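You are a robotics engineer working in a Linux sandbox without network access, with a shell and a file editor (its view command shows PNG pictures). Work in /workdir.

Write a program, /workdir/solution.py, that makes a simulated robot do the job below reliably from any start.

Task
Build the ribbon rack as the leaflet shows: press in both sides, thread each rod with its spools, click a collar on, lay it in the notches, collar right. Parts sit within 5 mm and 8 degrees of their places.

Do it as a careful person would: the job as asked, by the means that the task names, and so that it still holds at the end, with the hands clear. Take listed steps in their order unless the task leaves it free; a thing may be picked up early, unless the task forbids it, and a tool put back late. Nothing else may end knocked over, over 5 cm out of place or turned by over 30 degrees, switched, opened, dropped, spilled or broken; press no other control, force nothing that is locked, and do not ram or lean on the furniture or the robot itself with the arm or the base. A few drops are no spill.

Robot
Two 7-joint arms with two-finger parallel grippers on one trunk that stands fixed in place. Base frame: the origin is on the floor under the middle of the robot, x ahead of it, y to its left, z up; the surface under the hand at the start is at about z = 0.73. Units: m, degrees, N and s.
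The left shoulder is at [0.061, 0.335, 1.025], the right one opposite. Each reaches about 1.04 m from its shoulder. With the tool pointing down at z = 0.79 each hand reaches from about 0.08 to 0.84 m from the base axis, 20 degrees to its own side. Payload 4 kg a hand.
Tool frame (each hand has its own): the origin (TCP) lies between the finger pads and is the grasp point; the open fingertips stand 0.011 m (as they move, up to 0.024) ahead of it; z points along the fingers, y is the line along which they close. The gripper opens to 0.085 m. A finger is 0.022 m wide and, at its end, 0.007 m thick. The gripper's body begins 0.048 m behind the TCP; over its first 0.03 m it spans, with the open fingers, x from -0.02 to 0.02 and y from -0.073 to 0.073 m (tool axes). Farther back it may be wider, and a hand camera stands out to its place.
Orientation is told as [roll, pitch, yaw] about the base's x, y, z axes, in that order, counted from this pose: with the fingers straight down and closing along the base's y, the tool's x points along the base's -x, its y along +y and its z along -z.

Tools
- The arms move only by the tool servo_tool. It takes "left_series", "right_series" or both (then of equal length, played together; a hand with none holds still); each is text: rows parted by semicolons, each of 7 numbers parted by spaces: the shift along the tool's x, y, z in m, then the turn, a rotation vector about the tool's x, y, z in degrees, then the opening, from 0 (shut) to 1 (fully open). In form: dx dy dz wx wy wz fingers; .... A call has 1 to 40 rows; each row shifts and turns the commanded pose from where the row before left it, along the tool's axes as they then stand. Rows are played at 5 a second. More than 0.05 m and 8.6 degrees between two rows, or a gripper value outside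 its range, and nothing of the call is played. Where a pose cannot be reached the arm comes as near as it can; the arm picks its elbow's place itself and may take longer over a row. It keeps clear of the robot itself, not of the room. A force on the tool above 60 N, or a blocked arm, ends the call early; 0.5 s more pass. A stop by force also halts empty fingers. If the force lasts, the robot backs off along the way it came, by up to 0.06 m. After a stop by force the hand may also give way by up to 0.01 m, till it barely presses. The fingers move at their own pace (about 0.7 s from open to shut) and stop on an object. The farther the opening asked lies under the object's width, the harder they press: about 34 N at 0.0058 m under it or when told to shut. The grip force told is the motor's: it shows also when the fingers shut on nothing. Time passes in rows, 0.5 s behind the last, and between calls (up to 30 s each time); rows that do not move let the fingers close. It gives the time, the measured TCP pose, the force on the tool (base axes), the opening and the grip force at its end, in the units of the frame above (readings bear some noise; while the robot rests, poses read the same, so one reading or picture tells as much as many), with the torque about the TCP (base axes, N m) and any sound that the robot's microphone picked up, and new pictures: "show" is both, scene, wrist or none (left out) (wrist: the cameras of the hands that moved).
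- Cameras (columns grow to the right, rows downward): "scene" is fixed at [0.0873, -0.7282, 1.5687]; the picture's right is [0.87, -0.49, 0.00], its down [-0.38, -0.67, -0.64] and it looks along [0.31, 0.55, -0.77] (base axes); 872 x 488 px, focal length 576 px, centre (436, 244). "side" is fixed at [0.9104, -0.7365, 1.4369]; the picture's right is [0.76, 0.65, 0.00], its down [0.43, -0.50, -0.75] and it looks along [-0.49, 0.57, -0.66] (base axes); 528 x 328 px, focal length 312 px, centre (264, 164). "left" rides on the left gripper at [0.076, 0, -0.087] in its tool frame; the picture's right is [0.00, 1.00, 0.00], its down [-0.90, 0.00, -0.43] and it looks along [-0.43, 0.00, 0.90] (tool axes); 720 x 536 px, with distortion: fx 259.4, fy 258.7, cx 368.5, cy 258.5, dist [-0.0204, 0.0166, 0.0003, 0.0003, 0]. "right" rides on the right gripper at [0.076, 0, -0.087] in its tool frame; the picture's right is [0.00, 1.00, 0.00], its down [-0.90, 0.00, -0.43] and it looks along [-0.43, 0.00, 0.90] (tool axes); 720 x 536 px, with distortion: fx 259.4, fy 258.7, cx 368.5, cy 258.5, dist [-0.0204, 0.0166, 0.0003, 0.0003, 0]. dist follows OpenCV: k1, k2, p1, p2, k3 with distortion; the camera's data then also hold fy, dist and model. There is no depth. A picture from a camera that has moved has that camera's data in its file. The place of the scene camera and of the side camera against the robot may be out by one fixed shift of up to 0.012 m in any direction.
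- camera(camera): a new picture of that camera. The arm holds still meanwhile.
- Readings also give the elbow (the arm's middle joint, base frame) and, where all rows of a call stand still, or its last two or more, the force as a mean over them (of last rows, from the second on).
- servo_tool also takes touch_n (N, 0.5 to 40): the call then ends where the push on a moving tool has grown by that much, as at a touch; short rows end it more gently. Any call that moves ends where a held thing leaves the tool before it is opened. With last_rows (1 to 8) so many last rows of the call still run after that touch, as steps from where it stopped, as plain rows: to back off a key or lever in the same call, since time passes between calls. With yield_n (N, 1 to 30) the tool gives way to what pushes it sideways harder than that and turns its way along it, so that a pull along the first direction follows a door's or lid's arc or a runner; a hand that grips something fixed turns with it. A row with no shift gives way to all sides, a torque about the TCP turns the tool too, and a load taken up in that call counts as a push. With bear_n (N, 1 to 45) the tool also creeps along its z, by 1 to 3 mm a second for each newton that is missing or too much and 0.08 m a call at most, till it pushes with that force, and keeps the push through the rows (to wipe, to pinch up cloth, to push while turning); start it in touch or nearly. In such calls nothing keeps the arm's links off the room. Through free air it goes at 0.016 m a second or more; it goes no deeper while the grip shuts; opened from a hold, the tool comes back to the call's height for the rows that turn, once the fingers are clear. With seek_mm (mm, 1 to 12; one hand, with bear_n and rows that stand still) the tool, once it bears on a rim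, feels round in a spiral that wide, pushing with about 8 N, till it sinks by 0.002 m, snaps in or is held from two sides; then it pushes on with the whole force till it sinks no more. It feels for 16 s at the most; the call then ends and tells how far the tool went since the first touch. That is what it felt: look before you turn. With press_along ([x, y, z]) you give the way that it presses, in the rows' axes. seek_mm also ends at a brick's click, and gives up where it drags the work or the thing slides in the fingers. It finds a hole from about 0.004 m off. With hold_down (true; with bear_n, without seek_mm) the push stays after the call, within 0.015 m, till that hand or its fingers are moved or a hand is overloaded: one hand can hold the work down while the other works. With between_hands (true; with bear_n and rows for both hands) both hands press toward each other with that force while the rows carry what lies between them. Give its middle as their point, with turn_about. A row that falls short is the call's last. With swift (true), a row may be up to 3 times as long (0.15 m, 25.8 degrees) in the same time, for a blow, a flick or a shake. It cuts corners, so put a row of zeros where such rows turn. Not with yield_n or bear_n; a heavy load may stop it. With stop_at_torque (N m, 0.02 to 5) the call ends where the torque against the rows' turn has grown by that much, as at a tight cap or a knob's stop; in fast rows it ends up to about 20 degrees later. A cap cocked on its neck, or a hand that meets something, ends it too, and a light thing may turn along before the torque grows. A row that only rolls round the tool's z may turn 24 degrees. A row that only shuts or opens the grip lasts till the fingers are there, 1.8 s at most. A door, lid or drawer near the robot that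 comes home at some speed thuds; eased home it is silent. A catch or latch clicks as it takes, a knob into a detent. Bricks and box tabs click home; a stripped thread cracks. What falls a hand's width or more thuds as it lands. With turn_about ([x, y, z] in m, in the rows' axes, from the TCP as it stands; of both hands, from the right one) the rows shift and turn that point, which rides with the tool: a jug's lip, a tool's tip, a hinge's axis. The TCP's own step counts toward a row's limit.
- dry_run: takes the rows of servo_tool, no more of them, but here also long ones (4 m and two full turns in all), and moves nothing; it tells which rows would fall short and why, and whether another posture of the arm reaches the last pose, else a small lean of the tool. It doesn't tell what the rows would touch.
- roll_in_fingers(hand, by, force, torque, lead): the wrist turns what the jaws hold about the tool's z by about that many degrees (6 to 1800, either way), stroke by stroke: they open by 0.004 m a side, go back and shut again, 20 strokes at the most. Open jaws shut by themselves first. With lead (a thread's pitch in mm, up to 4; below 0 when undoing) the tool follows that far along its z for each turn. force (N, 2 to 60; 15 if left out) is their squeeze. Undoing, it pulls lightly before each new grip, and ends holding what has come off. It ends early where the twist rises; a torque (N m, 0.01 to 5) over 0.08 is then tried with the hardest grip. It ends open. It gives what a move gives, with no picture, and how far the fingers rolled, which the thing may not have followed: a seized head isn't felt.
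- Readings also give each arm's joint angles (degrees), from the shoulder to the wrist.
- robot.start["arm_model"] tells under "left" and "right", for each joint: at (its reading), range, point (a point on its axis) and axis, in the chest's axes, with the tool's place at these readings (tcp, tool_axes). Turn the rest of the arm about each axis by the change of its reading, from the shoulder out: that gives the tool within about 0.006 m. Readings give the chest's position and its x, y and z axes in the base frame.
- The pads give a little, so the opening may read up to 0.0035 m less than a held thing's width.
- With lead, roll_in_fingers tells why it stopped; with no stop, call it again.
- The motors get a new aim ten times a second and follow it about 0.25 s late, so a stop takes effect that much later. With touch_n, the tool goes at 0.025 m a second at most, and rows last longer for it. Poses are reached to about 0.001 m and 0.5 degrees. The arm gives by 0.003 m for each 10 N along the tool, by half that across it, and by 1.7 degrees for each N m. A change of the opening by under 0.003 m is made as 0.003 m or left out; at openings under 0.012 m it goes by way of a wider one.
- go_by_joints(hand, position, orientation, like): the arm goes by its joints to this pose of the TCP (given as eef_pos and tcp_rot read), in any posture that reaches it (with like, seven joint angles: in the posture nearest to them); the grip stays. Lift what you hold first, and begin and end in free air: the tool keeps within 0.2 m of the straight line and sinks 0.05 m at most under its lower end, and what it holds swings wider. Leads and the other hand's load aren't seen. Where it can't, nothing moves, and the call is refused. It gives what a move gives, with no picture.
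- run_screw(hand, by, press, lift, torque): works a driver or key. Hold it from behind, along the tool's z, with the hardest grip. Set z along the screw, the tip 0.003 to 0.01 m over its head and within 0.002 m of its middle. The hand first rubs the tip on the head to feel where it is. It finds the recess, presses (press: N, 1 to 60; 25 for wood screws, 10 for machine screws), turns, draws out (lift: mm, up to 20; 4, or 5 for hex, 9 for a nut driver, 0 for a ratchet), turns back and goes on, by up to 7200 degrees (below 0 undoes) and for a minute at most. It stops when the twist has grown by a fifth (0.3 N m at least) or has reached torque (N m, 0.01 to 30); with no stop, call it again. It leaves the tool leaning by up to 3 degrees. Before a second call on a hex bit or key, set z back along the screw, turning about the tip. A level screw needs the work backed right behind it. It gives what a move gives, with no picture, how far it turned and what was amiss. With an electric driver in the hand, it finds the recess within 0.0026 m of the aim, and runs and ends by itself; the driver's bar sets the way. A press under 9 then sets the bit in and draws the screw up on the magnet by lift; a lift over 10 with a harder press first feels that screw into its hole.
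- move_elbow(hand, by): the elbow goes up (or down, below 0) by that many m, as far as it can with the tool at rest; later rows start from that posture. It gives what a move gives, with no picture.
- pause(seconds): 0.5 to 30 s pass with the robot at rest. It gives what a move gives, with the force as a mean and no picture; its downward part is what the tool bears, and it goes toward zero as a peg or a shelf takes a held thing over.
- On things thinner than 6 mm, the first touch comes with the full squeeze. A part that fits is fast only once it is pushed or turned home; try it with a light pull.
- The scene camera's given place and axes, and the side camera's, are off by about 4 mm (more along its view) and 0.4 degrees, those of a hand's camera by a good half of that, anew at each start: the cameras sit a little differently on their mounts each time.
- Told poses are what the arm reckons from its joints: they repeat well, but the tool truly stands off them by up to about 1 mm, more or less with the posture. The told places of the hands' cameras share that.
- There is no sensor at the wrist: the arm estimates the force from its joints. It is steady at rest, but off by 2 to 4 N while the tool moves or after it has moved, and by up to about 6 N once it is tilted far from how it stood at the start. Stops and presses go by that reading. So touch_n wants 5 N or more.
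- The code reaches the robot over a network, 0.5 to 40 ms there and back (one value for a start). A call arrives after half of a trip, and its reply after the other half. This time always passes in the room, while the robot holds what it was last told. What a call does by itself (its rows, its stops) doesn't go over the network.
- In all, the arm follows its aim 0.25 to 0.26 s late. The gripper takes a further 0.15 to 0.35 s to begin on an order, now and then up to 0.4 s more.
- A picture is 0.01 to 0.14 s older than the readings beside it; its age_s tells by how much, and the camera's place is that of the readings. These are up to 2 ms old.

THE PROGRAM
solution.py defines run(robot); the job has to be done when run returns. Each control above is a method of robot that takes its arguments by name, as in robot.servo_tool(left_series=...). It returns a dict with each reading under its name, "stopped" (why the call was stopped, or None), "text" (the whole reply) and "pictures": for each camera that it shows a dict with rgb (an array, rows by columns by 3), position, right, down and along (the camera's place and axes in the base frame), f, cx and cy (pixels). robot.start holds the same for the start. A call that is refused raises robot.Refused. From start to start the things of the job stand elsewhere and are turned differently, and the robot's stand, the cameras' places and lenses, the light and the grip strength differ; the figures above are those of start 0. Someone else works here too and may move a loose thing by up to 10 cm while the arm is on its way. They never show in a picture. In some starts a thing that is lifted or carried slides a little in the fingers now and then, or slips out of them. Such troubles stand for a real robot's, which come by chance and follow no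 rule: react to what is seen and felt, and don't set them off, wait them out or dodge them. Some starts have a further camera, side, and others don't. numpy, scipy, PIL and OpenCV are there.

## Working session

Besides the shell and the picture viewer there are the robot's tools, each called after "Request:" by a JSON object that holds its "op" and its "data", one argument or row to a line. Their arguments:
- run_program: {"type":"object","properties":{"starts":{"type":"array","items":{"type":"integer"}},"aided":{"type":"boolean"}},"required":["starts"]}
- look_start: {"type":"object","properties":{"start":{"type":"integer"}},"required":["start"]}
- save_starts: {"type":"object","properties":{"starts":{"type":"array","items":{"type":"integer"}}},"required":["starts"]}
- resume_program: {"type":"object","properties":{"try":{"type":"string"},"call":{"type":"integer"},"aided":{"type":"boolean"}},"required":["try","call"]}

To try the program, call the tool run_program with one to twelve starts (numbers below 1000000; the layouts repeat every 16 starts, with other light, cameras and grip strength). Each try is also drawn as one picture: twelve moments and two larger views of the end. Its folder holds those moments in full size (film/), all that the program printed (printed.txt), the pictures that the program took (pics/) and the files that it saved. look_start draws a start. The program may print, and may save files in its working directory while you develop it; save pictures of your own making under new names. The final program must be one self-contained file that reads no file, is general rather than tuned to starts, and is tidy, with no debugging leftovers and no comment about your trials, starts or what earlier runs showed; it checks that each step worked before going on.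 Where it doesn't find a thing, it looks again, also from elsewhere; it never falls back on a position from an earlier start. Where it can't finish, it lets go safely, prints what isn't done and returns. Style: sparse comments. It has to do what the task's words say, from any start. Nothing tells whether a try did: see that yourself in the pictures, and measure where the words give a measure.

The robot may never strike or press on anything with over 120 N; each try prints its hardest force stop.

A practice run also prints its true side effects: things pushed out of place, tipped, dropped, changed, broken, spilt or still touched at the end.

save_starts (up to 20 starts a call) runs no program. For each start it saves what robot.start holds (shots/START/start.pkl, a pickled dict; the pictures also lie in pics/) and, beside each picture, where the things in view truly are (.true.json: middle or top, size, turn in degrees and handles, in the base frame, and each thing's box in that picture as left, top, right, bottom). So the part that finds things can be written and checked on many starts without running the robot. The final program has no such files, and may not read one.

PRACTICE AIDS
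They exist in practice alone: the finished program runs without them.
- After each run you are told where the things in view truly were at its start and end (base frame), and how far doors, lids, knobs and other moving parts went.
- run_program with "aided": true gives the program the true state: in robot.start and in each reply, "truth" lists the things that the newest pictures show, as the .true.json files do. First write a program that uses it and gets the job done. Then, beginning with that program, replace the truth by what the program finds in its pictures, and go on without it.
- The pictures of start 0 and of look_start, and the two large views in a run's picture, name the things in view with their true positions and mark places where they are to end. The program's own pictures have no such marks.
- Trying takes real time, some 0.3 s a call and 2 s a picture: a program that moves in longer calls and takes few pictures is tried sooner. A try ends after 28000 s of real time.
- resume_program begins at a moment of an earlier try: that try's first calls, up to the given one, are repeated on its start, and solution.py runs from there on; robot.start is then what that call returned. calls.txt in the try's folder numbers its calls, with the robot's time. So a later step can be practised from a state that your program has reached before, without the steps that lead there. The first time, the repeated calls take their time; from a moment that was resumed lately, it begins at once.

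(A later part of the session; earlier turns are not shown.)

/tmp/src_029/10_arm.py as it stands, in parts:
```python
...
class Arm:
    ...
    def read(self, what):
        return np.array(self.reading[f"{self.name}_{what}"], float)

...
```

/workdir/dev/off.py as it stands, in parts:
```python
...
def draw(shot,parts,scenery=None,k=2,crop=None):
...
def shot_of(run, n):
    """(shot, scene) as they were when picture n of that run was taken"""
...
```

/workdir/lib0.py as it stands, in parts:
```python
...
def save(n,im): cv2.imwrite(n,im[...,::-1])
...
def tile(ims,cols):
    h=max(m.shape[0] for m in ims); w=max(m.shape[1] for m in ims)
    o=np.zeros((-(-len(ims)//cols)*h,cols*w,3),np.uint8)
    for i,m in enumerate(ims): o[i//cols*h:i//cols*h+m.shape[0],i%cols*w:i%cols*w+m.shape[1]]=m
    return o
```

View /workdir/v/x.png

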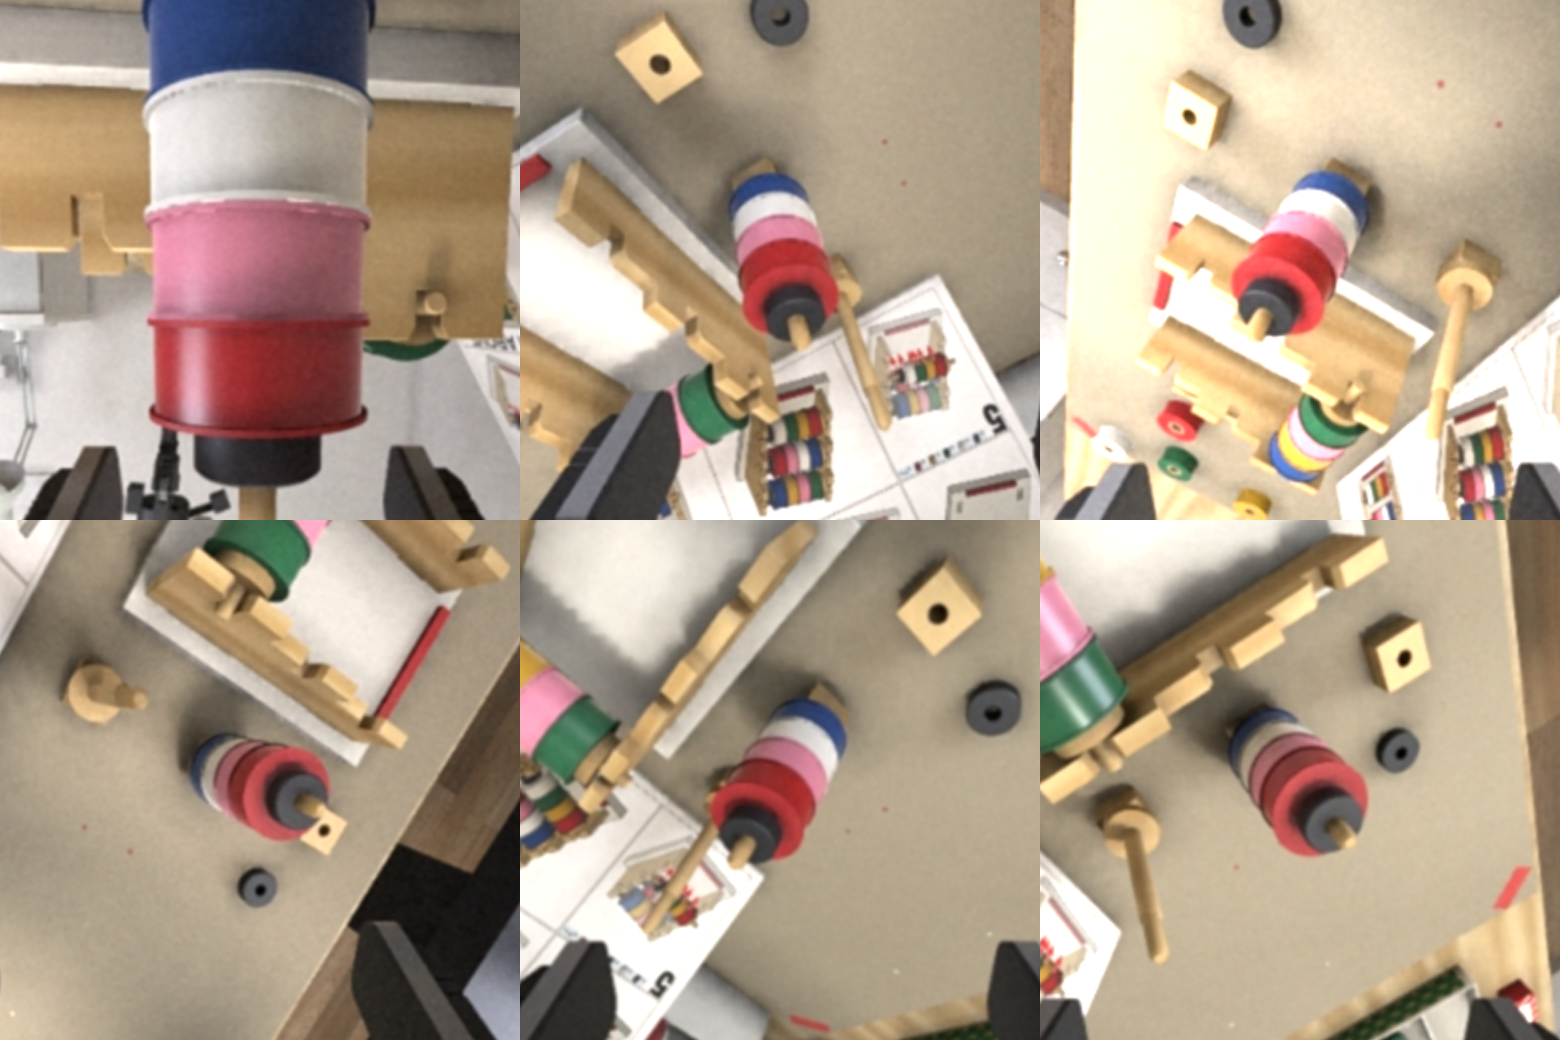

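```bash
cd /workdir; cat /tmp/sub.py; grep -n -B14 -A12 "TROUBLE" runs/029_start81/log.txt | cut -c1-210 | sed -n 1,140p
```

```text
import glob as _g
def _p(f): return _g.glob('/workdir/src/%02d*.py'%int(f))[0]
def sub(f, a, b):
    s=open(_p(f)).read(); assert s.count(a)==1, (f,s.count(a),a); open(_p(f),'w').write(s.replace(a,b))
def between(f,a,b):
    s=open(_p(f)).read(); i=s.index(a); return s[i:s.index(b,i)] if b else s[i:]
349- 832.1 CLICK_COLLAR rod
350- 838.7      left [ 96.3 135.5 155.5] F [0.1 1.2 0. ] gap 14.7 
351- 839.8      left [ 96.3 135.  154. ] F [-0.3  1.1  1.4] gap 14.7 
352- 841.0      left [ 96.3 134.8 153.8] F [-0.9  0.8  6.3] gap 14.7 
353- 842.1      left [ 96.4 134.5 153.7] F [-0.1  1.1  9.1] gap 14.7 
354- 843.2      left [ 96.5 134.3 153.6] F [-0.3  1.8 12. ] gap 14.7 
355- 844.3      left [ 96.5 134.1 152.6] F [-1.4  3.2 15.3] gap 14.7  heard: snap
356- 845.4      left [ 96.  134.6 152.8] F [0.7 0.8 5.5] gap 14.7 
357- 846.5      left [ 96.1 134.4 152.8] F [0.2 1.  2.6] gap 14.7 
358- 846.5   press True
359- 848.0 LAY rod
360- 848.0   TAKE rod [ 95.7 134.8  74.7] 4.20 left az95 tilt69 cam-0.9 in part [-1.6 15.  75.5] open 66
361- 859.1   shot 76 left bias [ 0.9 -1.3 -0.1] j [ 40.  73. -58.  98. -28.  33. -60.]
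362- 859.1   fit rod 66/238 moved [ 0.3 -0.5 -1. ] tilt 0.0
363: 867.5 TROUBLE lay there is no way to put the rod in its place
364- 867.5 LAY rod
365: 867.5 TROUBLE lay there is no way to put the rod in its place
366- 867.5 PUT_AWAY <<run_path>.Arm object at 0x7f9f01d8b380>
367- 869.9   shot 77 left bias [ 0.9 -0.8 -0. ] j [ 22.  80. -50.  60. -15.  78. -65.]
368- 869.9   fit block 62/44 moved [ 1.1  1.  -1.7] tilt 0.0
369- 869.9   measure az66 tilt69 cam-0.9 hold [ 0.7 -0.4 -0.9] [ 0.   1.3 -0.1] gap 50.0 supports 18/252 24/250 19/250 22/191 20/249 21/189 62/44
370- 874.1      left [102.6 148.4 101. ] F [-0.1  0.1 -0.4] gap 50.0 
371- 876.3      left [102.3 148.7  91. ] F [0.2 0.6 0.9] gap 50.0 
372- 878.0      left [101.7 149.   78.2] F [0.2 0.6 0.9] gap 50.0 
373- 878.0   lower None
374- 881.2   shot 78 left bias [ 0.9 -0.8  0.1] j [ 22.  80. -51.  60. -15.  80. -66.]
375- 881.2   fit rod 62/248 moved [ 0.6 -0.2 -2.7] tilt 0.0
376- 881.2 LOOK_AGAIN
377- 890.5   shot 79 left bias [ 1.1 -1.  -0.2] j [  17.   54. -100.  108.   62.   92.  101.]
```

```bash
cd /workdir; for s in 86 87 92; do echo == $s; grep -B7 -A1 "TROUBLE.*rod is not where" runs/029_start$s/log.txt | cut -c1-190; done; sed -n 378,420p runs/029_start81/log.txt | cut -c1-170 | grep -v shot
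```

```text
== 86
 274.7      left [ 94.2 148.1 112. ] F [ 2.3  0.8 -1.1] gap 11.2 
 276.2      left [ 90.7 156.   99.9] F [ 0.1 -2.  -1.2] gap 11.2 
 278.3      left [ 90.8 156.4  88.2] F [ 2.3 -0.5 -1.2] gap 11.2 
 280.1      left [ 90.8 157.6  77.5] F [2.3 3.  1.1] gap 11.2 
 280.1   lower None
 283.3   shot 18 left bias [ 1.4 -0.9 -0.1] j [  4.  65.  -4.  56. -59.  64. -70.]
 283.3   fit rod 12/113 moved [0. 0. 0.] tilt 0.0
 283.3 TROUBLE stand the rod is not where it should be
 283.3 LOOK_AGAIN
== 87
 181.7      right [ -1.8 120.6 158.7] F [-2.3  0.3 -0.8] gap 10.8 
 183.2      right [  1.9 114.7 145.8] F [-2.8  0.  -0.8] gap 10.8 
 185.3      right [  2.2 113.9 135.5] F [-3.2 -0.4  0.1] gap 10.8 
 187.1      right [  2.4 113.8 123. ] F [-2.5  0.5 -0.1] gap 10.8 
 187.1   lower None
 190.4   shot 13 right bias [ 0.7 -0.2 -0.4] j [  5.  79. -40.  51.  42.  69.  65.]
 190.4   fit rod 22/62 moved [0. 0. 0.] tilt 0.0
 190.4 TROUBLE stand the rod is not where it should be
 190.4 LOOK_AGAIN
== 92
 100.2   measure az235 tilt23 cam-0.3 hold [-0.4 -0.   0.3] [ 0.2 -0.   0.5] gap 34.1 supports 45/31 56/33 49/47 39/37 33/41 38/47 30/47
 103.1      right [-143.  -171.    36.6] F [ 0.3  0.1 -0.4] gap 34.1 
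 104.8      right [-144.1 -170.8   32. ] F [ 2.7 -0.9  2.2] gap 34.1 
 105.9      right [-144.2 -170.8   32. ] F [ 2.5 -0.7  3.2] gap 34.1 
 105.9   lower None
 109.1   shot 12 right bias [-0.3  0.1 -0.4] j [-34.  34. -25. 123.  25.  19.  49.]
 109.1   fit rod 18/125 moved [0. 0. 0.] tilt 95.8
 109.1 TROUBLE stand the rod is not where it should be
 109.1 LOOK_AGAIN
 930.2   review 78/44 70/44 95/44 94/44 0/0 0/0 63/44 19/44 65/1654 72/1750 62/1195 59/1352 lost
 930.2   search
 930.2 LAY rod
 930.2   TAKE rod [ 95.6 134.6  73.9] 4.44 left az124 tilt70 cam-0.9 in part [-7.5 13.  75.5] open 66
 946.3   fit rod 68/242 moved [ 0.3 -0.4  0.2] tilt 0.5
 968.6   fit base 70/141 moved [ 0.6 -0.5 -0.5] tilt 0.1
 968.6   measure az208 tilt46 cam+0.2 hold [ 0.7 -0.4 -0.6] [ 0.1  1.6 -0.3] gap 50.0 supports 19/252 23/246 17/245 19/250 17/249 16/229 70/141
 973.2      left [-64.7  -5.   90.1] F [ 0.5  1.7 -1.6] gap 50.0 
 975.3      left [-64.1  -4.2  78.6] F [-1.6  2.4 -2.2] gap 50.0 
 977.0      left [-64.6  -4.5  66.9] F [-0.1  3.2 -0.8] gap 50.0 
 977.0   lower None
 980.3   fit rod 62/287 moved [-1.4  1.1  0.9] tilt 91.2
 980.3 INSPECT
 989.9   review 78/44 21/44 49/44 63/872 50/860 63/839 55/861 lost
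 989.9 WITHDRAW
 997.1 END [] cpu 79
```

```bash
cd /workdir; for s in 86 87 92; do echo == $s; grep -B20 -A14 "TROUBLE.*rod is not where" runs/029_start$s/log.txt | cut -c1-190 | grep -v "  shot .*j \[" ; done
```

```text
== 86
 253.5      left [ 92.7 148.7  92.5] F [ 0.6 -1.9  0.4] gap 11.2 stopped in row 4 (left hand): the force on the tool changed by as much as was asked; the commanded pose now lies on the row's
 255.0      left [ 92.4 149.4 112.9] F [ 2.   1.1 -1.7] gap 11.2 
 256.6      left [ 95.3 149.6  99.3] F [ 1.4 -0.3 -0.4] gap 11.2 
 258.7      left [ 95.4 150.1  92.8] F [ 1.7 -0.6  4.9] gap 11.2 
 260.0      left [ 95.2 150.1  92.6] F [ 0.8  0.6 -0.4] gap 11.2 stopped in row 4 (left hand): the force on the tool changed by as much as was asked; the commanded pose now lies on the row's
 261.6      left [ 94.3 149.8 113.4] F [ 1.3 -1.2 -1.3] gap 11.2 
 263.1      left [ 92.  156.7  99.2] F [ 1.7 -1.1  0.1] gap 11.2 
 265.2      left [ 92.3 156.6  92.5] F [0.9 1.2 5. ] gap 11.2 
 266.6      left [ 92.7 155.4  91.7] F [ 2.1 -0.8 -1.1] gap 11.2 stopped in row 4 (left hand): the force on the tool changed by as much as was asked; the commanded pose now lies on the row's
 268.2      left [ 92.6 156.3 112.5] F [ 1.3 -2.1 -0.7] gap 11.2 
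 269.7      left [ 93.  147.9  99.7] F [ 1.  -0.4 -0.3] gap 11.2 
 271.8      left [ 94.7 148.5  91.9] F [-0.4 -0.2  3.4] gap 11.2 
 273.1      left [ 94.6 148.5  91.5] F [ 0.5 -1.6 -1. ] gap 11.2 stopped in row 4 (left hand): the force on the tool changed by as much as was asked; the commanded pose now lies on the row's
 274.7      left [ 94.2 148.1 112. ] F [ 2.3  0.8 -1.1] gap 11.2 
 276.2      left [ 90.7 156.   99.9] F [ 0.1 -2.  -1.2] gap 11.2 
 278.3      left [ 90.8 156.4  88.2] F [ 2.3 -0.5 -1.2] gap 11.2 
 280.1      left [ 90.8 157.6  77.5] F [2.3 3.  1.1] gap 11.2 
 280.1   lower None
 283.3   fit rod 12/113 moved [0. 0. 0.] tilt 0.0
 283.3 TROUBLE stand the rod is not where it should be
 283.3 LOOK_AGAIN
 319.1   review 0/0 0/0 0/0 0/0 0/0 0/0 0/0 0/0 94/980 71/631 75/720 19/638 73/537 73/603 45/417 86/433 85/417 90/611 80/462 82/495 91/569 84/253 60/605 77/369 87/575 80/315 78/217 90/202 81
 319.1   search rod (array([ 75.4, 230. ,  23.5]), array([-0.1,  1. ,  0.1]))
 319.1 STAND 1
 319.1   TAKE rod [ 75.4 230.   23.5] 1.62 left az96 tilt41 cam+0.7 in part [ 1.2 -9.6 75.5] open 27
== 87
 160.4      right [  3.1 116.9 139.1] F [-3.6  0.3  1.3] gap 11.2 stopped in row 7 (right hand): the force on the tool changed by as much as was asked; the commanded pose now lies on the row
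 161.9      right [  3.  116.6 160. ] F [-2.7 -1.5 -0.1] gap 11.2 
 163.5      right [  0.5 114.7 145.8] F [-2.3 -0.4 -0.1] gap 11.2 
 165.6      right [  0.4 115.5 139.1] F [-3.1 -0.1  5.6] gap 11.2 
 167.0      right [  0.3 116.9 138.7] F [-4.2  0.9 -0.5] gap 11.2 stopped in row 4 (right hand): the force on the tool changed by as much as was asked; the commanded pose now lies on the row
 168.5      right [  0.6 115.9 159.8] F [-3.3 -0.2 -1. ] gap 11.2 
 170.1      right [  0.4 122.  145.6] F [-3.9  0.8 -0.5] gap 11.2 
 172.2      right [  1.1 121.3 138.5] F [-3.8 -1.4  4.7] gap 11.2 
 173.6      right [  1.2 121.4 138.1] F [-2.9 -0.7 -0.5] gap 10.8 stopped in row 4 (right hand): the force on the tool changed by as much as was asked; the commanded pose now lies on the row
 175.1      right [  1.1 121.7 159. ] F [-3.  -0.2 -1. ] gap 10.8 
 176.7      right [ -1.6 120.  145.9] F [-2.7 -0.4 -0.9] gap 10.8 
 178.8      right [ -1.5 120.8 138.5] F [-3.4 -0.3  3.6] gap 10.8 
 180.1      right [ -1.9 121.7 137.7] F [-3.   0.2  1.3] gap 10.8 stopped in row 4 (right hand): the force on the tool changed by as much as was asked; the commanded pose now lies on the row
 181.7      right [ -1.8 120.6 158.7] F [-2.3  0.3 -0.8] gap 10.8 
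 183.2      right [  1.9 114.7 145.8] F [-2.8  0.  -0.8] gap 10.8 
 185.3      right [  2.2 113.9 135.5] F [-3.2 -0.4  0.1] gap 10.8 
 187.1      right [  2.4 113.8 123. ] F [-2.5  0.5 -0.1] gap 10.8 
 187.1   lower None
 190.4   fit rod 22/62 moved [0. 0. 0.] tilt 0.0
 190.4 TROUBLE stand the rod is not where it should be
 190.4 LOOK_AGAIN
 229.2   review 0/0 0/0 0/0 0/0 0/0 0/0 0/0 0/0 91/1123 68/725 64/657 68/726 21/598 72/700 89/428 90/427 88/384 92/612 79/315 82/503 92/506 91/246 80/608 79/516 91/493 78/240 75/294 76/295 7
 229.2   search rod (array([12.9, 47.7, 23.7]), array([ 0.1, -1. ,  0. ]))
 229.2 STAND 1
 229.2   TAKE rod [12.9 47.7 23.7] 2.23 right az294 tilt36 cam-0.6 in part [-0.5  6.5 26.6] open 50
== 92
  42.1   search missing | rods (array([ 29.9, 145.1,  20.6]), array([151. ,  66.5,   6.4])) (array([ 94. , 135. ,   4.7]), array([ 93.6, 134.9, 149.7])) (array([-106. ,  135. ,    4.1]), arr
  42.1 STAND 1
  42.1   TAKE rod [ 90.4 106.2  12.7] 2.45 right az176 tilt22 cam-0.3 in part [-11.5   7.2  15.7] open 50
  81.4   fit rod 81/126 moved [-1.3 -0.6 -0.9] tilt 96.0
 100.2   measure az235 tilt23 cam-0.3 hold [-0.4 -0.   0.3] [ 0.2 -0.   0.5] gap 34.1 supports 45/31 56/33 49/47 39/37 33/41 38/47 30/47
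 103.1      right [-143.  -171.    36.6] F [ 0.3  0.1 -0.4] gap 34.1 
 104.8      right [-144.1 -170.8   32. ] F [ 2.7 -0.9  2.2] gap 34.1 
 105.9      right [-144.2 -170.8   32. ] F [ 2.5 -0.7  3.2] gap 34.1 
 105.9   lower None
 109.1   fit rod 18/125 moved [0. 0. 0.] tilt 95.8
 109.1 TROUBLE stand the rod is not where it should be
 109.1 LOOK_AGAIN
 147.3   review 0/0 0/0 0/0 0/0 0/0 0/0 0/0 0/0 94/1033 74/807 73/720 24/703 70/762 74/619 88/434 87/431 90/433 90/618 78/489 84/503 91/560 89/253 85/556 75/404 87/589 81/283 89/192 88/250 7
 147.3   search rod (array([-153.7, -113.7,   12.3]), array([ 0.1,  1. , -0.1]))
 147.3 STAND 1
 147.3   TAKE rod [-153.7 -113.7   12.3] 0.53 left az82 tilt40 cam+0.6 in part [ -5.8 -10.8  72.6] open 27
```

```bash
cd /workdir; export OMP_NUM_THREADS=1 OPENBLAS_NUM_THREADS=1; cat > /tmp/a.py <<'E'
exec(open('/workdir/dev/off.py').read())
ims=[]
for run,ns in (('029_start86',(17,18)),('029_start87',(12,13)),('029_start92',(11,12))):
  for n in ns:
    s,W=shot_of(run,n)
    if s.arm.held: s.arm.held.pose = s.tool @ s.arm.hold
    ims.append(draw(s,W.parts,k=1))
save('/workdir/v/x.png',tile(ims,2))
E
python3 /tmp/a.py
```

```text
(no output)
```

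View /workdir/v/x.png

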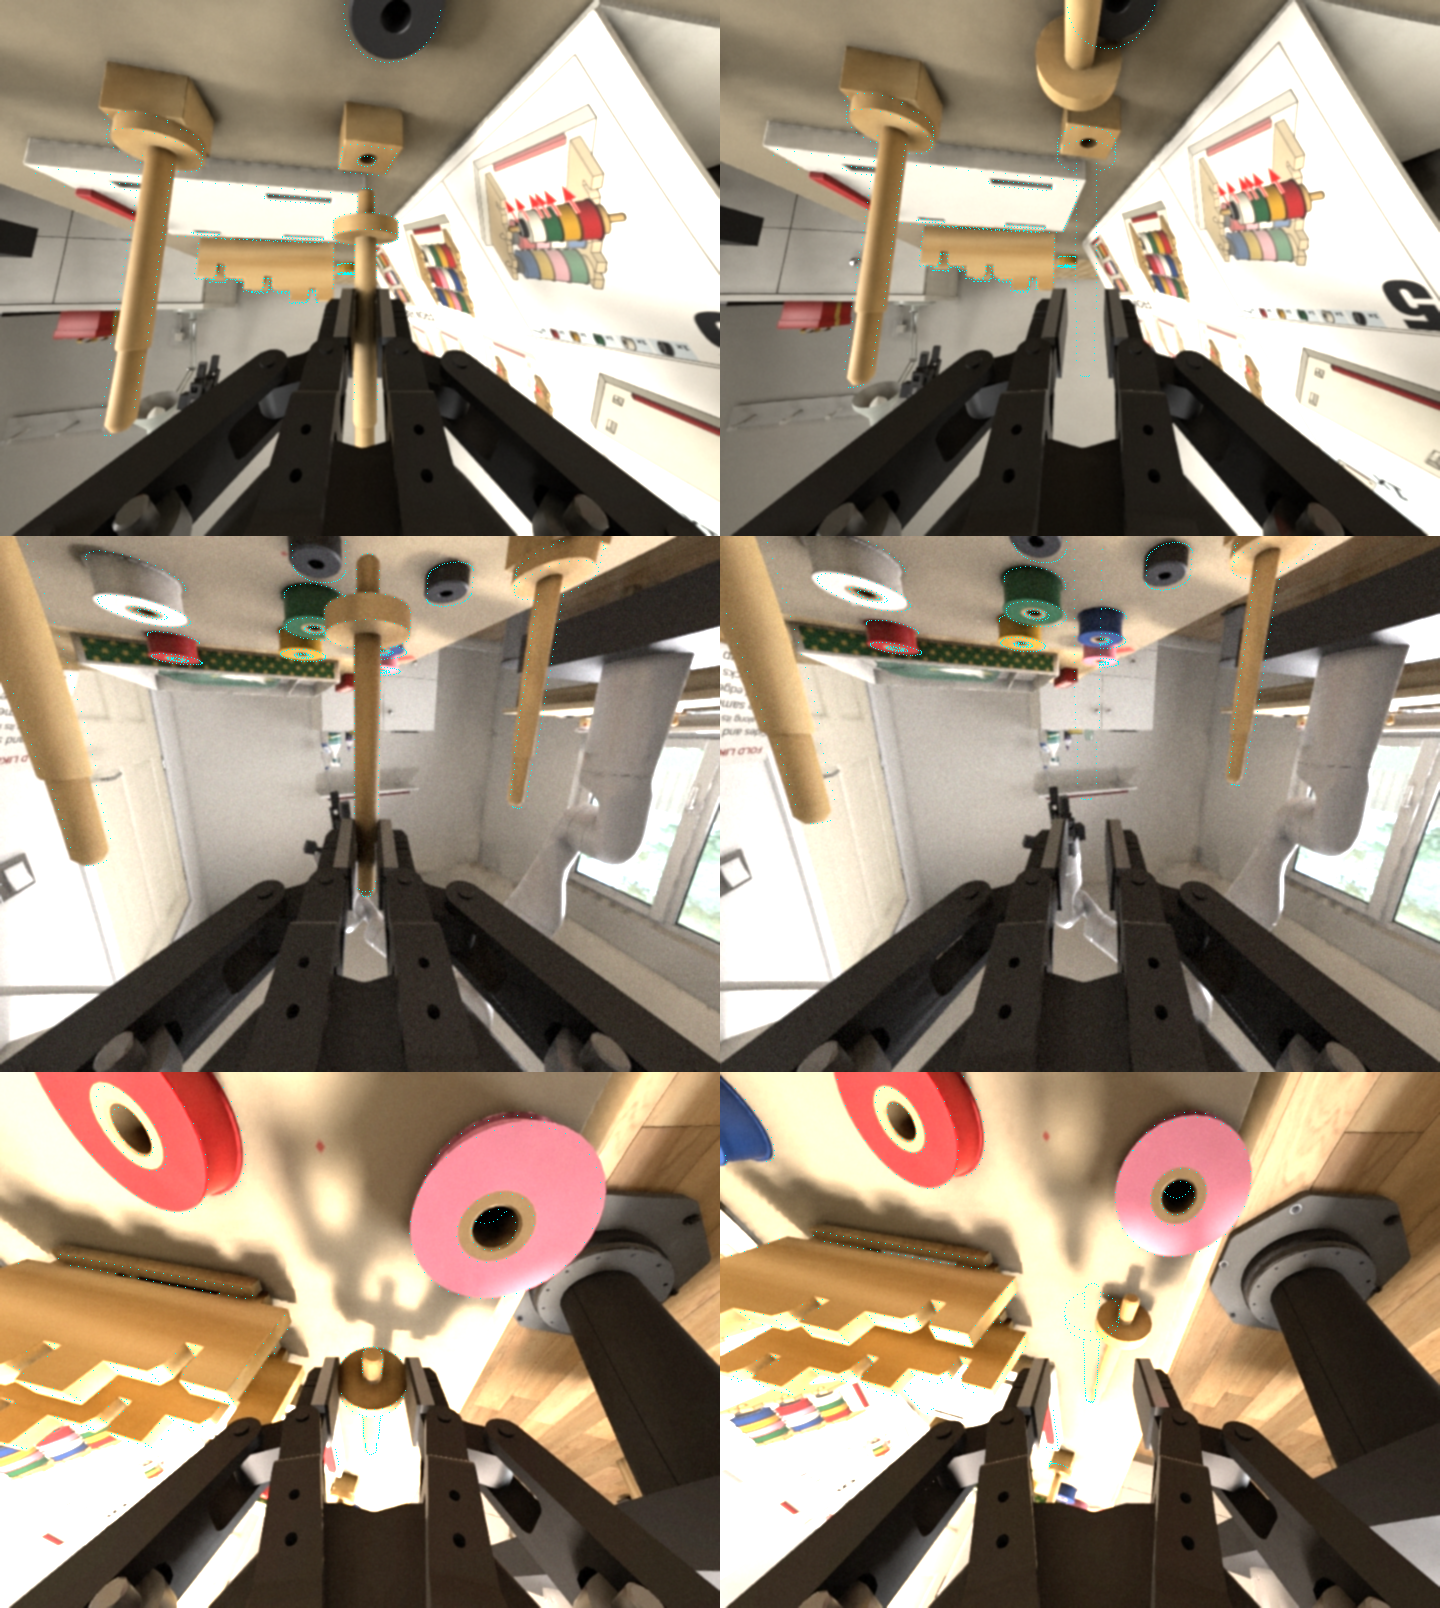

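```bash
cd /workdir; grep -n -E "STAND|TAKE|measure|fit|lower|TROUBLE|shot" runs/029_start86/log.txt | sed -n 11,45p | cut -c1-200;  sed -n '/shot 17 left/,/lower None/p' runs/029_start86/log.txt | cut -c1-80 | grep -v "^.*shot" | awk 'NR<16 || NR%4==0'; echo; grep -n -E "STAND|TAKE|measure|fit|lower|TROUBLE|shot" runs/029_start87/log.txt | sed -n 11,22p | cut -c1-200; sed -n '/shot 12 right/,/lower None/p' runs/029_start87/log.txt | cut -c1-80 | awk 'NR<16 || NR%4==0'
```

```text
13:  44.5 STAND 2
14:  44.5   TAKE rod [-22.  180.4  11. ] 1.99 left az63 tilt27 cam-0.2 in part [-18.3   4.3  44.6] open 27
15:  72.4   shot 10 left bias [ 0.9 -0.8 -0.4] j [ -5.  57.   4.  62. -30.  76.   6.]
16:  72.4   fit rod 86/116 moved [ 1.4 -0.6 -0.7] tilt 96.1
17:  86.7   shot 11 left bias [ 1.4 -0.6 -0.2] j [ -80.   91.   59.   60.   13.   79. -116.]
18:  86.7   fit block 90/16 moved [0. 0. 0.] tilt 0.0
19:  86.7   measure az238 tilt82 cam+1.0 hold [-0.6 -0.   0.3] [0.  1.2 0.2] gap 11.2 supports 16/61 8/75 42/53 13/77 52/49 22/76 90/16
35: 113.4   lower None
36: 116.6   shot 12 left bias [ 1.3 -0.7 -0.4] j [ -80.   88.   59.   62.   14.   78. -115.]
37: 116.6   fit rod 81/81 moved [ 1.  -1.1 -1.2] tilt 0.0
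38: 116.6 STAND 1
39: 116.6   TAKE rod [102.   46.7  22.5] 2.22 left az195 tilt18 cam+0.1 in part [-8.9  8.  23. ] open 50
40: 133.4   shot 13 left bias [ 1.  -1.  -0.4] j [ -39.   65.   36.   46.  -23.   60. -108.]
41: 133.4   fit rod 79/139 moved [1.  0.  0.1] tilt 90.3
42: 146.2   shot 14 left bias [ 0.8 -0.7 -0.2] j [ -4.  71.  19.  33. -20.  65. -23.]
43: 146.2   measure az180 tilt12 cam+0.2 hold [-1.  -0.1  0.7] [-0.   0.1  0.2] gap 33.3 supports 28/74 29/87 28/61 29/93 16/65 29/102 23/92
47: 152.1   lower None
48: 155.3   shot 15 left bias [ 0.9 -1.  -0.3] j [ -3.  69.  19.  32. -19.  68. -23.]
49: 155.3   fit rod 85/118 moved [-0.5  2.7 -0.1] tilt 95.6
50: 155.3   TAKE rod [114.8 367.9  11.6] 0.59 left az211 tilt40 cam+0.7 in part [-13.9   0.   73.8] open 27
51: 159.0   shot 16 left bias [ 1.  -0.5 -0.2] j [-32.  58.  38.  81.  -6.  18. -44.]
52: 159.0   fit rod 84/113 moved [ 0.   0.  -0.1] tilt 95.6
53: 172.2   shot 17 left bias [ 1.4 -0.7  0.2] j [  1.  66.   2.  56. -64.  65. -67.]
54: 172.2   fit block 66/44 moved [ 1.3  1.3 -0.5] tilt 0.0
55: 172.2   measure az102 tilt54 cam-0.8 hold [-0.7 -0.   1. ] [-0.1  0.5  0.1] gap 11.2 supports 21/108 30/103 26/102 26/85 15/118 26/72 66/44
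120: 280.1   lower None
121: 283.3   shot 18 left bias [ 1.4 -0.9 -0.1] j [  4.  65.  -4.  56. -59.  64. -70.]
122: 283.3   fit rod 12/113 moved [0. 0. 0.] tilt 0.0
123: 283.3 TROUBLE stand the rod is not where it should be
125: 292.9   shot 19 left bias [ 1.8 -0.7 -0.1] j [ 13.  26. -36.  95.  18.  41. 124.]
126: 295.6   shot 20 left bias [ 1.4 -0.5 -0.4] j [ 28.  48. -29.  59.   0.  75. 114.]
127: 297.9   shot 21 left bias [ 1.5 -0.4 -0.6] j [ 28.  62. -34.  51. -17.  81. 101.]
128: 301.0   shot 22 left bias [ 0.8 -0.5 -0.3] j [-7. 49. -8. 44. -7. 80. 17.]
129: 308.3   shot 23 right bias [-0.7  0.6 -0.2] j [ -4.  49. -14.  43. -14.  93.  -9.]
130: 312.4   shot 24 right bias [-0.1  0.2 -0.7] j [ -41.   32.  -53.   91.  -20.   52. -108.]
 172.2   fit block 66/44 moved [ 1.3  1.3 -0.5] tilt 0.0
 172.2   measure az102 tilt54 cam-0.8 hold [-0.7 -0.   1. ] [-0.1  0.5  0.1] gap
 175.3      left [ 93.  152.2  99.3] F [0.2 0.7 0. ] gap 11.2 
 177.4      left [ 93.2 152.6  93.4] F [-1.6  1.9  4.7] gap 11.2 
 178.8      left [ 93.6 152.8  92.9] F [ 1.8 -0.4 -0.3] gap 11.2 stopped in row 
 180.3      left [ 92.7 152.  113.9] F [ 0.7  0.9 -1.6] gap 11.2 
 181.8      left [ 92.7 154.1  99.8] F [ 1.6 -0.2 -2.6] gap 11.2 
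 183.6      left [ 92.9 153.8  93.2] F [ 0.5  0.1 -0.5] gap 11.2 stopped in row 
 185.2      left [ 92.3 153.8 114.1] F [ 2.6 -0.1 -4. ] gap 11.2 
 186.7      left [ 93.3 150.1  99.7] F [ 1.4 -0.8 -2.6] gap 11.2 
 188.6      left [ 93.7 151.2  93.4] F [ 2.2 -1.  -0.3] gap 11.2 stopped in row 
 190.1      left [ 93.9 151.4 113.9] F [ 0.9  0.1 -2.3] gap 11.2 
 191.7      left [ 91.4 152.1  99.6] F [ 1.8  0.1 -0.6] gap 11.2 
 193.7      left [ 91.4 152.2  93. ] F [ 2.  -0.7  0. ] gap 11.2 stopped in row 
 195.3      left [ 91.7 152.5 114.5] F [ 1.8  0.7 -1.1] gap 11.2 
 196.8      left [ 94.3 152.5  98.6] F [ 2.6  1.  -1. ] gap 11.2 
 204.4      left [ 93.  154.7  93.2] F [-0.5  1.2  3.8] gap 11.2 
 210.9      left [ 93.7 148.9  93.1] F [1.4 0.  0. ] gap 11.2 stopped in row 8 (
 217.4      left [ 91.4 152.7  93.2] F [ 0.9 -0.8 -0.7] gap 11.2 stopped in row 
 223.8      left [ 94.8 154.4  93.1] F [ 2.1 -0.5 -0.1] gap 11.2 stopped in row 
 230.4      left [ 92.1 150.5 113.9] F [ 2.1  0.5 -1.1] gap 11.2 
 237.1      left [ 90.9 154.6  98.6] F [ 0.7 -0.6 -0.3] gap 11.2 
 243.6      left [ 93.5 155.8  98.7] F [ 1.8 -0.2 -0.4] gap 11.2 
 250.1      left [ 91.6 149.4  99.3] F [1.2 1.2 0. ] gap 11.2 
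 256.6      left [ 95.3 149.6  99.3] F [ 1.4 -0.3 -0.4] gap 11.2 
 263.1      left [ 92.  156.7  99.2] F [ 1.7 -1.1  0.1] gap 11.2 
 269.7      left [ 93.  147.9  99.7] F [ 1.  -0.4 -0.3] gap 11.2 
 276.2      left [ 90.7 156.   99.9] F [ 0.1 -2.  -1.2] gap 11.2 

13:  43.4 STAND 1
14:  43.4   TAKE rod [-100.4   97.4   12.8] 1.39 right az181 tilt13 cam+0.2 in part [ 18.8  -0.7 118.6] open 27
15:  78.9   shot 10 right bias [ 0.2 -0.1 -0.7] j [ 52.  47. -11.  80. -26.  49.  75.]
16:  78.9   fit rod 81/140 moved [ 1.9  1.8 -0.8] tilt 96.1
17:  93.2   shot 11 right bias [ 0.5 -0.2 -0.3] j [  4.  83. -46.  50.  38.  68.  65.]
18:  93.2   fit block 0/0 moved [0. 0. 0.] tilt 0.0
19:  93.2   measure az291 tilt81 cam-1.0 hold [ 0.5 -0.2 -0.8] [ 0. -3.  0.] gap 11.2 supports 32/81 24/103 34/66 33/100 39/63 37/94 0/0
20:  96.2   shot 12 right bias [ 0.5  0.2 -0.3] j [  4.  81. -45.  51.  38.  67.  66.]
21:  96.2   fit block 0/0 moved [0. 0. 0.] tilt 0.0
22:  96.2   measure az291 tilt78 cam-1.0 hold [ 0. -0.  0.] [ 0. -0.  0.] gap 11.2 supports 36/81 32/106 29/67 29/102 18/63 35/97 0/0
76: 187.1   lower None
77: 190.4   shot 13 right bias [ 0.7 -0.2 -0.4] j [  5.  79. -40.  51.  42.  69.  65.]
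  96.2   shot 12 right bias [ 0.5  0.2 -0.3] j [  4.  81. -45.  51.  38.  67.  6
  96.2   fit block 0/0 moved [0. 0. 0.] tilt 0.0
  96.2   measure az291 tilt78 cam-1.0 hold [ 0. -0.  0.] [ 0. -0.  0.] gap 11.2 
  99.5      right [  0.9 119.6 145.9] F [-1.9 -0.3 -0.8] gap 11.2 
 101.3      right [  0.6 118.3 139.8] F [-3.  -0.8  0.3] gap 11.2 stopped in row
 102.9      right [  0.9 118.3 161.2] F [-1.9  0.5 -1.1] gap 11.2 
 104.4      right [  0.9 116.5 145.6] F [-3.   0.6 -0.3] gap 11.2 
 106.5      right [  1.6 117.5 139.6] F [-3.3 -0.4  0.8] gap 11.2 stopped in row
 108.0      right [  2.  117.6 161. ] F [-3.4 -0.3 -1.2] gap 11.2 
 109.5      right [  0.2 119.2 145.6] F [-3.  -0.4  0. ] gap 11.2 
 111.7      right [  0.2 119.3 139.6] F [-2.8  0.  -0.1] gap 11.2 stopped in row
 113.2      right [  0.5 119.8 160.8] F [-3.1  0.3 -0.8] gap 11.2 
 114.8      right [  1.9 119.3 145.9] F [-3.8 -0.2 -0.1] gap 11.2 
 116.8      right [  2.4 118.9 139.7] F [-3.1  0.5  1.4] gap 11.2 stopped in row
 118.3      right [  2.1 118.6 160.7] F [-1.9  0.5 -0.9] gap 11.2 
 119.9      right [ -0.3 117.5 147. ] F [-3.3 -0.1 -0.6] gap 11.2 
 126.9      right [  1.8 115.7 139.5] F [-2.9 -0.8  1.5] gap 11.2 stopped in row
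 133.5      right [ -0.6 121.4 139.3] F [-2.9  0.4  0.3] gap 11.2 stopped in row
 140.1      right [  2.9 118.2 160.3] F [-3.1  0.3 -1.1] gap 11.2 
 146.8      right [  1.7 119.8 145.7] F [-2.6  0.8 -0.6] gap 11.2 
 154.0      right [ -1.3 119.9 139.3] F [-4.1 -0.6  4. ] gap 11.2 
 160.4      right [  3.1 116.9 139.1] F [-3.6  0.3  1.3] gap 11.2 stopped in row
 167.0      right [  0.3 116.9 138.7] F [-4.2  0.9 -0.5] gap 11.2 stopped in row
 173.6      right [  1.2 121.4 138.1] F [-2.9 -0.7 -0.5] gap 10.8 stopped in row
 180.1      right [ -1.9 121.7 137.7] F [-3.   0.2  1.3] gap 10.8 stopped in row
 187.1      right [  2.4 113.8 123. ] F [-2.5  0.5 -0.1] gap 10.8 
```

```bash
cd /workdir; sed -n 1,215p src/30_vision.py
```

```text
# ---------------------------------------------------------------- pictures

def sample(image, uv):
    flat = uv.reshape(-1, 2).astype(np.float32)
    padded = np.resize(flat, (-(-len(flat) // 256), 256, 2))
    values = cv2.remap(image, padded, None, cv2.INTER_LINEAR, borderMode=cv2.BORDER_REPLICATE)
    return values.reshape(-1, *image.shape[2:])[:len(flat)].reshape(uv.shape[:-1] + image.shape[2:])


def grain(image):
    """For each pixel the doubled direction of the edge there: of length 1 on a clear edge, 0 on a plain face."""
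    gx, gy = (cv2.Sobel(image, cv2.CV_32F, 1 - i, i, scale=1 / 8) for i in (0, 1))
    xx, yy, xy = (np.sum(a * b, -1) for a, b in ((gx, gx), (gy, gy), (gx, gy)))
    return np.stack([xx - yy, 2 * xy], -1) / (xx + yy + 40)[..., None]


def doubled(normals):
    return np.stack([normals[..., 0] ** 2 - normals[..., 1] ** 2, 2 * normals[..., 0] * normals[..., 1]], -1)


class Shot:
    """A picture from a hand's camera. Its own mount takes up the error of the arm's reckoning in that posture."""
    MOUNT_SPREAD = 0.7, 0.2

    def __init__(self, picture, arm):
        self.arm, self.gap = arm, round(arm.gap / MM)
        self.told, self.mount = camera_pose(picture), HERE
        self.tool = self.told @ arm.lens.inv
        self.focal = vec(picture["f"], picture.get("fy", picture["f"]))
        self.middle = vec(picture["cx"], picture["cy"])
        self.dist = np.array(picture.get("dist", np.zeros(5)), float)
        rgb = picture["rgb"].astype(np.float32)
        self.size = vec(rgb.shape[1], rgb.shape[0])
        self.balanced = None
        self.image = cv2.GaussianBlur(rgb, (0, 0), 0.7) * np.float32(150 / max(np.median(rgb[:len(rgb) // 2]), 40))
        self.vivid = self.image + 2.5 * (self.image - self.image.mean(2, keepdims=True))

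    @property
    def pose(self):
        return self.told @ self.arm.mount @ self.mount

    def grain(self):
        return grain(self.vivid)

    def hand(self):
        return [solid.at(self.tool) for solid in hand_solids(self.gap)[:15]]

    def unhidden(self):
        """1 for the pixels that look past the hand."""
        width, height = self.size.astype(int)
        uv = np.mgrid[3:height:6, 3:width:6][::-1].transpose(1, 2, 0)
        rays = np.c_[((uv - self.middle) / self.focal).reshape(-1, 2), np.ones(uv.size // 2)]
        hidden = np.any([solid.hides(self.pose.p, self.pose @ rays, 3 * MM) for solid in self.hand], axis=0)
        mask = cv2.resize(np.float32(~hidden).reshape(uv.shape[:2]), (width, height))
        mask[[0, 1, -2, -1]] = mask[:, [0, 1, -2, -1]] = 0
        return mask

    def sight(self, parts, masked=()):
        """For each pixel how far ahead the view is free of these parts; 0 on the hand and on the masked solids."""
        sight = np.full_like(self.unhidden, 9)
        beads = np.vstack([np.c_[part.pose @ part.beads[:, :3], part.beads[:, 3]] for part in parts])
        depths, uv = self.pose.local(beads[:, :3])[:, 2], np.int32(np.round(self.project(beads[:, :3])))
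        for i in np.argsort(-depths)[:np.sum(depths > 0.04)]:
            cv2.circle(sight, uv[i], int(1 + beads[i, 3] * self.focal[0] / depths[i]), depths[i] + 0.01, -1)
        for beads in map(Solid.beads, masked):
            cv2.fillConvexPoly(sight, cv2.convexHull(np.int32(np.round(self.project(beads[beads[:, 3] == 0, :3])))), 0)
        return sight * (self.unhidden > 0.5)

    def read(self, image, points):
        """The layers of the image at these points, and which of the points its last layer has in sight."""
        values = sample(image, self.project(points))
        return values[..., :-1], values[..., -1] > np.abs((points - self.pose.p) @ self.pose.axis)

    def project(self, points):
        q = self.pose.local(points)
        x, y = (np.clip(q[..., i] / np.maximum(q[..., 2], 1e-4), -3, 3) for i in (0, 1))
        k1, k2, p1, p2, k3 = self.dist
        r = x * x + y * y
        gain = 1 + r * (k1 + r * (k2 + r * k3))
        bent = [x * gain + 2 * p1 * x * y + p2 * (r + 2 * x * x), y * gain + p1 * (r + 2 * y * y) + 2 * p2 * x * y]
        return np.stack(bent, -1) * self.focal + self.middle

    def colours(self, points):
        """The colours at far points, and which of them the hand does not hide."""
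        uv = self.project(points)
        return sample(self.image, uv), sample(self.unhidden, uv) > 0.9

    def sees(self, points, solids):
        uv = self.project(points)
        seen = np.all((uv > 4) & (uv < self.size - 5), axis=1)
        if seen.any():
            eye, middle = self.pose.p, points[seen].mean(0)
            spread, way = norm(points[seen] - middle).max(), unit(middle - eye)
            for solid in self.hand + solids:
                if norm(np.cross(solid.pose.p - eye, way)) < spread + norm(solid.half) + 3 * MM:
                    seen &= ~solid.hides(eye, points, (1.5 if solid in self.hand else -0.3) * MM)
        return seen

    def trace(self, part, solids):
        """The part's visible outline: points, their pixels, and the outline's normals in the picture."""
        points, tangents = part.outline(self.pose.p)
        seen = isinstance(part, Pads) | self.sees(points, solids)
        points, tangents = points[seen], tangents[seen]
        uv = self.project(points)
        return points, uv, unit(self.project(points + 1e-4 * tangents) - uv)[:, ::-1] * [1, -1]

    def agreement(self, uv, normals):
        return np.sum(sample(self.grain, uv) * doubled(normals), -1)

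    def best_slide(self, uv, normals, limit):
        span = np.arange(-round(limit), round(limit) + 1)
        slides = np.array(list(itertools.product(span, span)), float)
        every = 1 + len(uv) // 120
        uv, normals = uv[::every] + slides[:, None], normals[::every]
        contrast = np.sqrt(norm(sample(self.vivid, uv + normals) - sample(self.vivid, uv - normals)))
        score = (self.agreement(uv, normals) * np.minimum(contrast, 8)).mean(1)
        return slides[np.argmax(score * (1 - 0.15 * (norm(slides) / max(limit, 1)) ** 2))]

    def nearest_edges(self, uv, normals, reach):
        """Along each normal: the offset of the best edge within reach, and a weight for it."""
        offsets = np.arange(-reach - 1, reach + 1.01, 0.5)
        across = uv[:, None] + offsets[:, None] * normals[:, None]
        profile = sum(sample(self.vivid, across + k * normals[:, None, ::-1] * [1, -1]) for k in (-1, 0, 1)) / 3
        slope, offsets = norm(profile[:, 2:] - profile[:, :-2]), offsets[1:-1]
        peaks = (slope[:, 1:-1] >= slope[:, :-2]) & (slope[:, 1:-1] > slope[:, 2:])
        aligned = np.maximum(self.agreement(across[:, 2:-2], normals[:, None]), 0)
        score = peaks * aligned * np.sqrt(slope[:, 1:-1]) * np.exp(-(offsets[1:-1] / reach) ** 2)
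        rows, best = np.arange(len(uv)), score.argmax(1)
        a, b, c = (slope[rows, best + k] for k in range(3))
        fine = np.clip(0.25 * (a - c) / np.minimum(a - 2 * b + c, -1e-6), -0.25, 0.25)
        return offsets[best + 1] + fine, (score.max(1) > 0) * aligned[rows, best] ** 2


class Guess:
    """What is known of a part's pose beforehand: its spread in mm and degrees, along these axes."""

    def __init__(self, part, shift, spin, axes=np.eye(3), pivot=None, shots=None):
        self.part, self.pose, self.shots = part, part.pose, shots
        self.pivot = part.pose.local(part.centre if pivot is None else pivot)
        spreads = (np.ones(3) * shift * MM, np.radians(np.ones(3) * spin))
        self.weights = np.zeros((6, 6))
        for i, spread in zip((0, 3), spreads):
            self.weights[i:i + 3, i:i + 3] = axes @ np.diag(spread ** -2.0) @ axes.T

    def strayed(self):
        now, then = self.part.pose, self.pose
        return np.r_[now @ self.pivot - then @ self.pivot, turn_of(now.R @ then.R.T)]

    def nudge(self, twist):
        pivot, spin = self.part.pose @ self.pivot, turn(twist[3:])
        self.part.pose = Pose(pivot + twist[:3] + spin @ (self.part.pose.p - pivot), spin @ self.part.pose.R)


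def adjust(guesses, shots, scenery, slide=0.0, reaches=(3, 2, 1.5), calibrate=()):
    """Moves the parts, and the mounts of the arms and shots to calibrate, till the outlines lie on the pictures' edges.
    Returns for each part the share of its visible outline that does, and how many points of it are visible."""
    size = 6 * (len(guesses) + len(calibrate))
    for round_, reach in enumerate(reaches):
        matches, tally = [], np.zeros((len(guesses), 2))
        for i, guess in enumerate(guesses):
            others = [solid for part in scenery if part is not guess.part for solid in part.solids]
            for shot in guess.shots or shots:
                points, uv, normals = shot.trace(guess.part, others)
                if len(points) < 8:
                    continue
                if slide and round_ == 0:
                    pixels = slide * shot.focal[0] / norm(points[0] - shot.pose.p)
                    uv = uv + shot.best_slide(uv, normals, min(30, pixels))
                offsets, weights = shot.nearest_edges(uv, normals, reach)
                tally[i] += np.sum(np.sqrt(weights) * (np.abs(offsets) < 1.2)), len(points)
                found = uv + offsets[:, None] * normals
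                matches.append((i, shot, guess.part.pose.local(points), found, normals, weights))
        for step in range(4):
            H, b = np.zeros((size, size)), np.zeros(size)
            for i, shot, local, found, normals, weights in matches:
                points = guesses[i].part.pose @ local
                uv = shot.project(points + 1e-5 * np.eye(4, 3)[:, None])
                miss = np.sum((found - uv[3]) * normals, 1)
                pull = np.sum((uv[:3] - uv[3]) * normals, 2).T / 1e-5
                J = np.zeros((len(points), size))
                J[:, 6 * i:6 * i + 6] = np.c_[pull, np.cross(points - guesses[i].part.pose @ guesses[i].pivot, pull)]
                for j, camera in enumerate(calibrate, len(guesses)):
                    if camera in (shot, shot.arm):
                        eye = shot.pose
                        J[:, 6 * j:6 * j + 6] = -np.c_[pull @ eye.R, np.cross(points - eye.p, pull) @ eye.R]
                scale = reach / 3 if step or round_ else 30
                weights = weights / (1 + (miss / scale) ** 2)
                H, b = H + J.T @ (J * weights[:, None]), b + J.T @ (weights * miss)
            for i, guess in enumerate(guesses):
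                H[6 * i:6 * i + 6, 6 * i:6 * i + 6] += guess.weights
                b[6 * i:6 * i + 6] -= guess.weights @ guess.strayed()
            for j, camera in enumerate(calibrate, len(guesses)):
                firmness = np.repeat(camera.MOUNT_SPREAD * vec(MM, np.pi / 180), 3) ** -2
                H[6 * j:6 * j + 6, 6 * j:6 * j + 6] += np.diag(firmness)
                b[6 * j:6 * j + 6] -= firmness * HERE.twist_to(camera.mount)
            twists = np.linalg.solve(H, b).reshape(-1, 6)
            for guess, twist in zip(guesses, twists):
                guess.nudge(twist)
            for camera, twist in zip(calibrate, twists[len(guesses):]):
                camera.mount = camera.mount @ HERE.nudged(twist)
    return tally[:, 0] / np.maximum(tally[:, 1], 1), tally[:, 1]


def calibrate_on_pads(arm, shots):
    """Finds where the camera sits on the hand from its view of the open fingers."""
    fits = []
    for shot in shots:
        pads = Pads(shot.tool)
        support = adjust([Guess(pads, 5, 0.001)], [shot], [], 7 * MM, (6, 4, 3, 2))[0][0]
        fits.append((support, (shot.tool.p - pads.pose.p) @ shot.pose.R))
```

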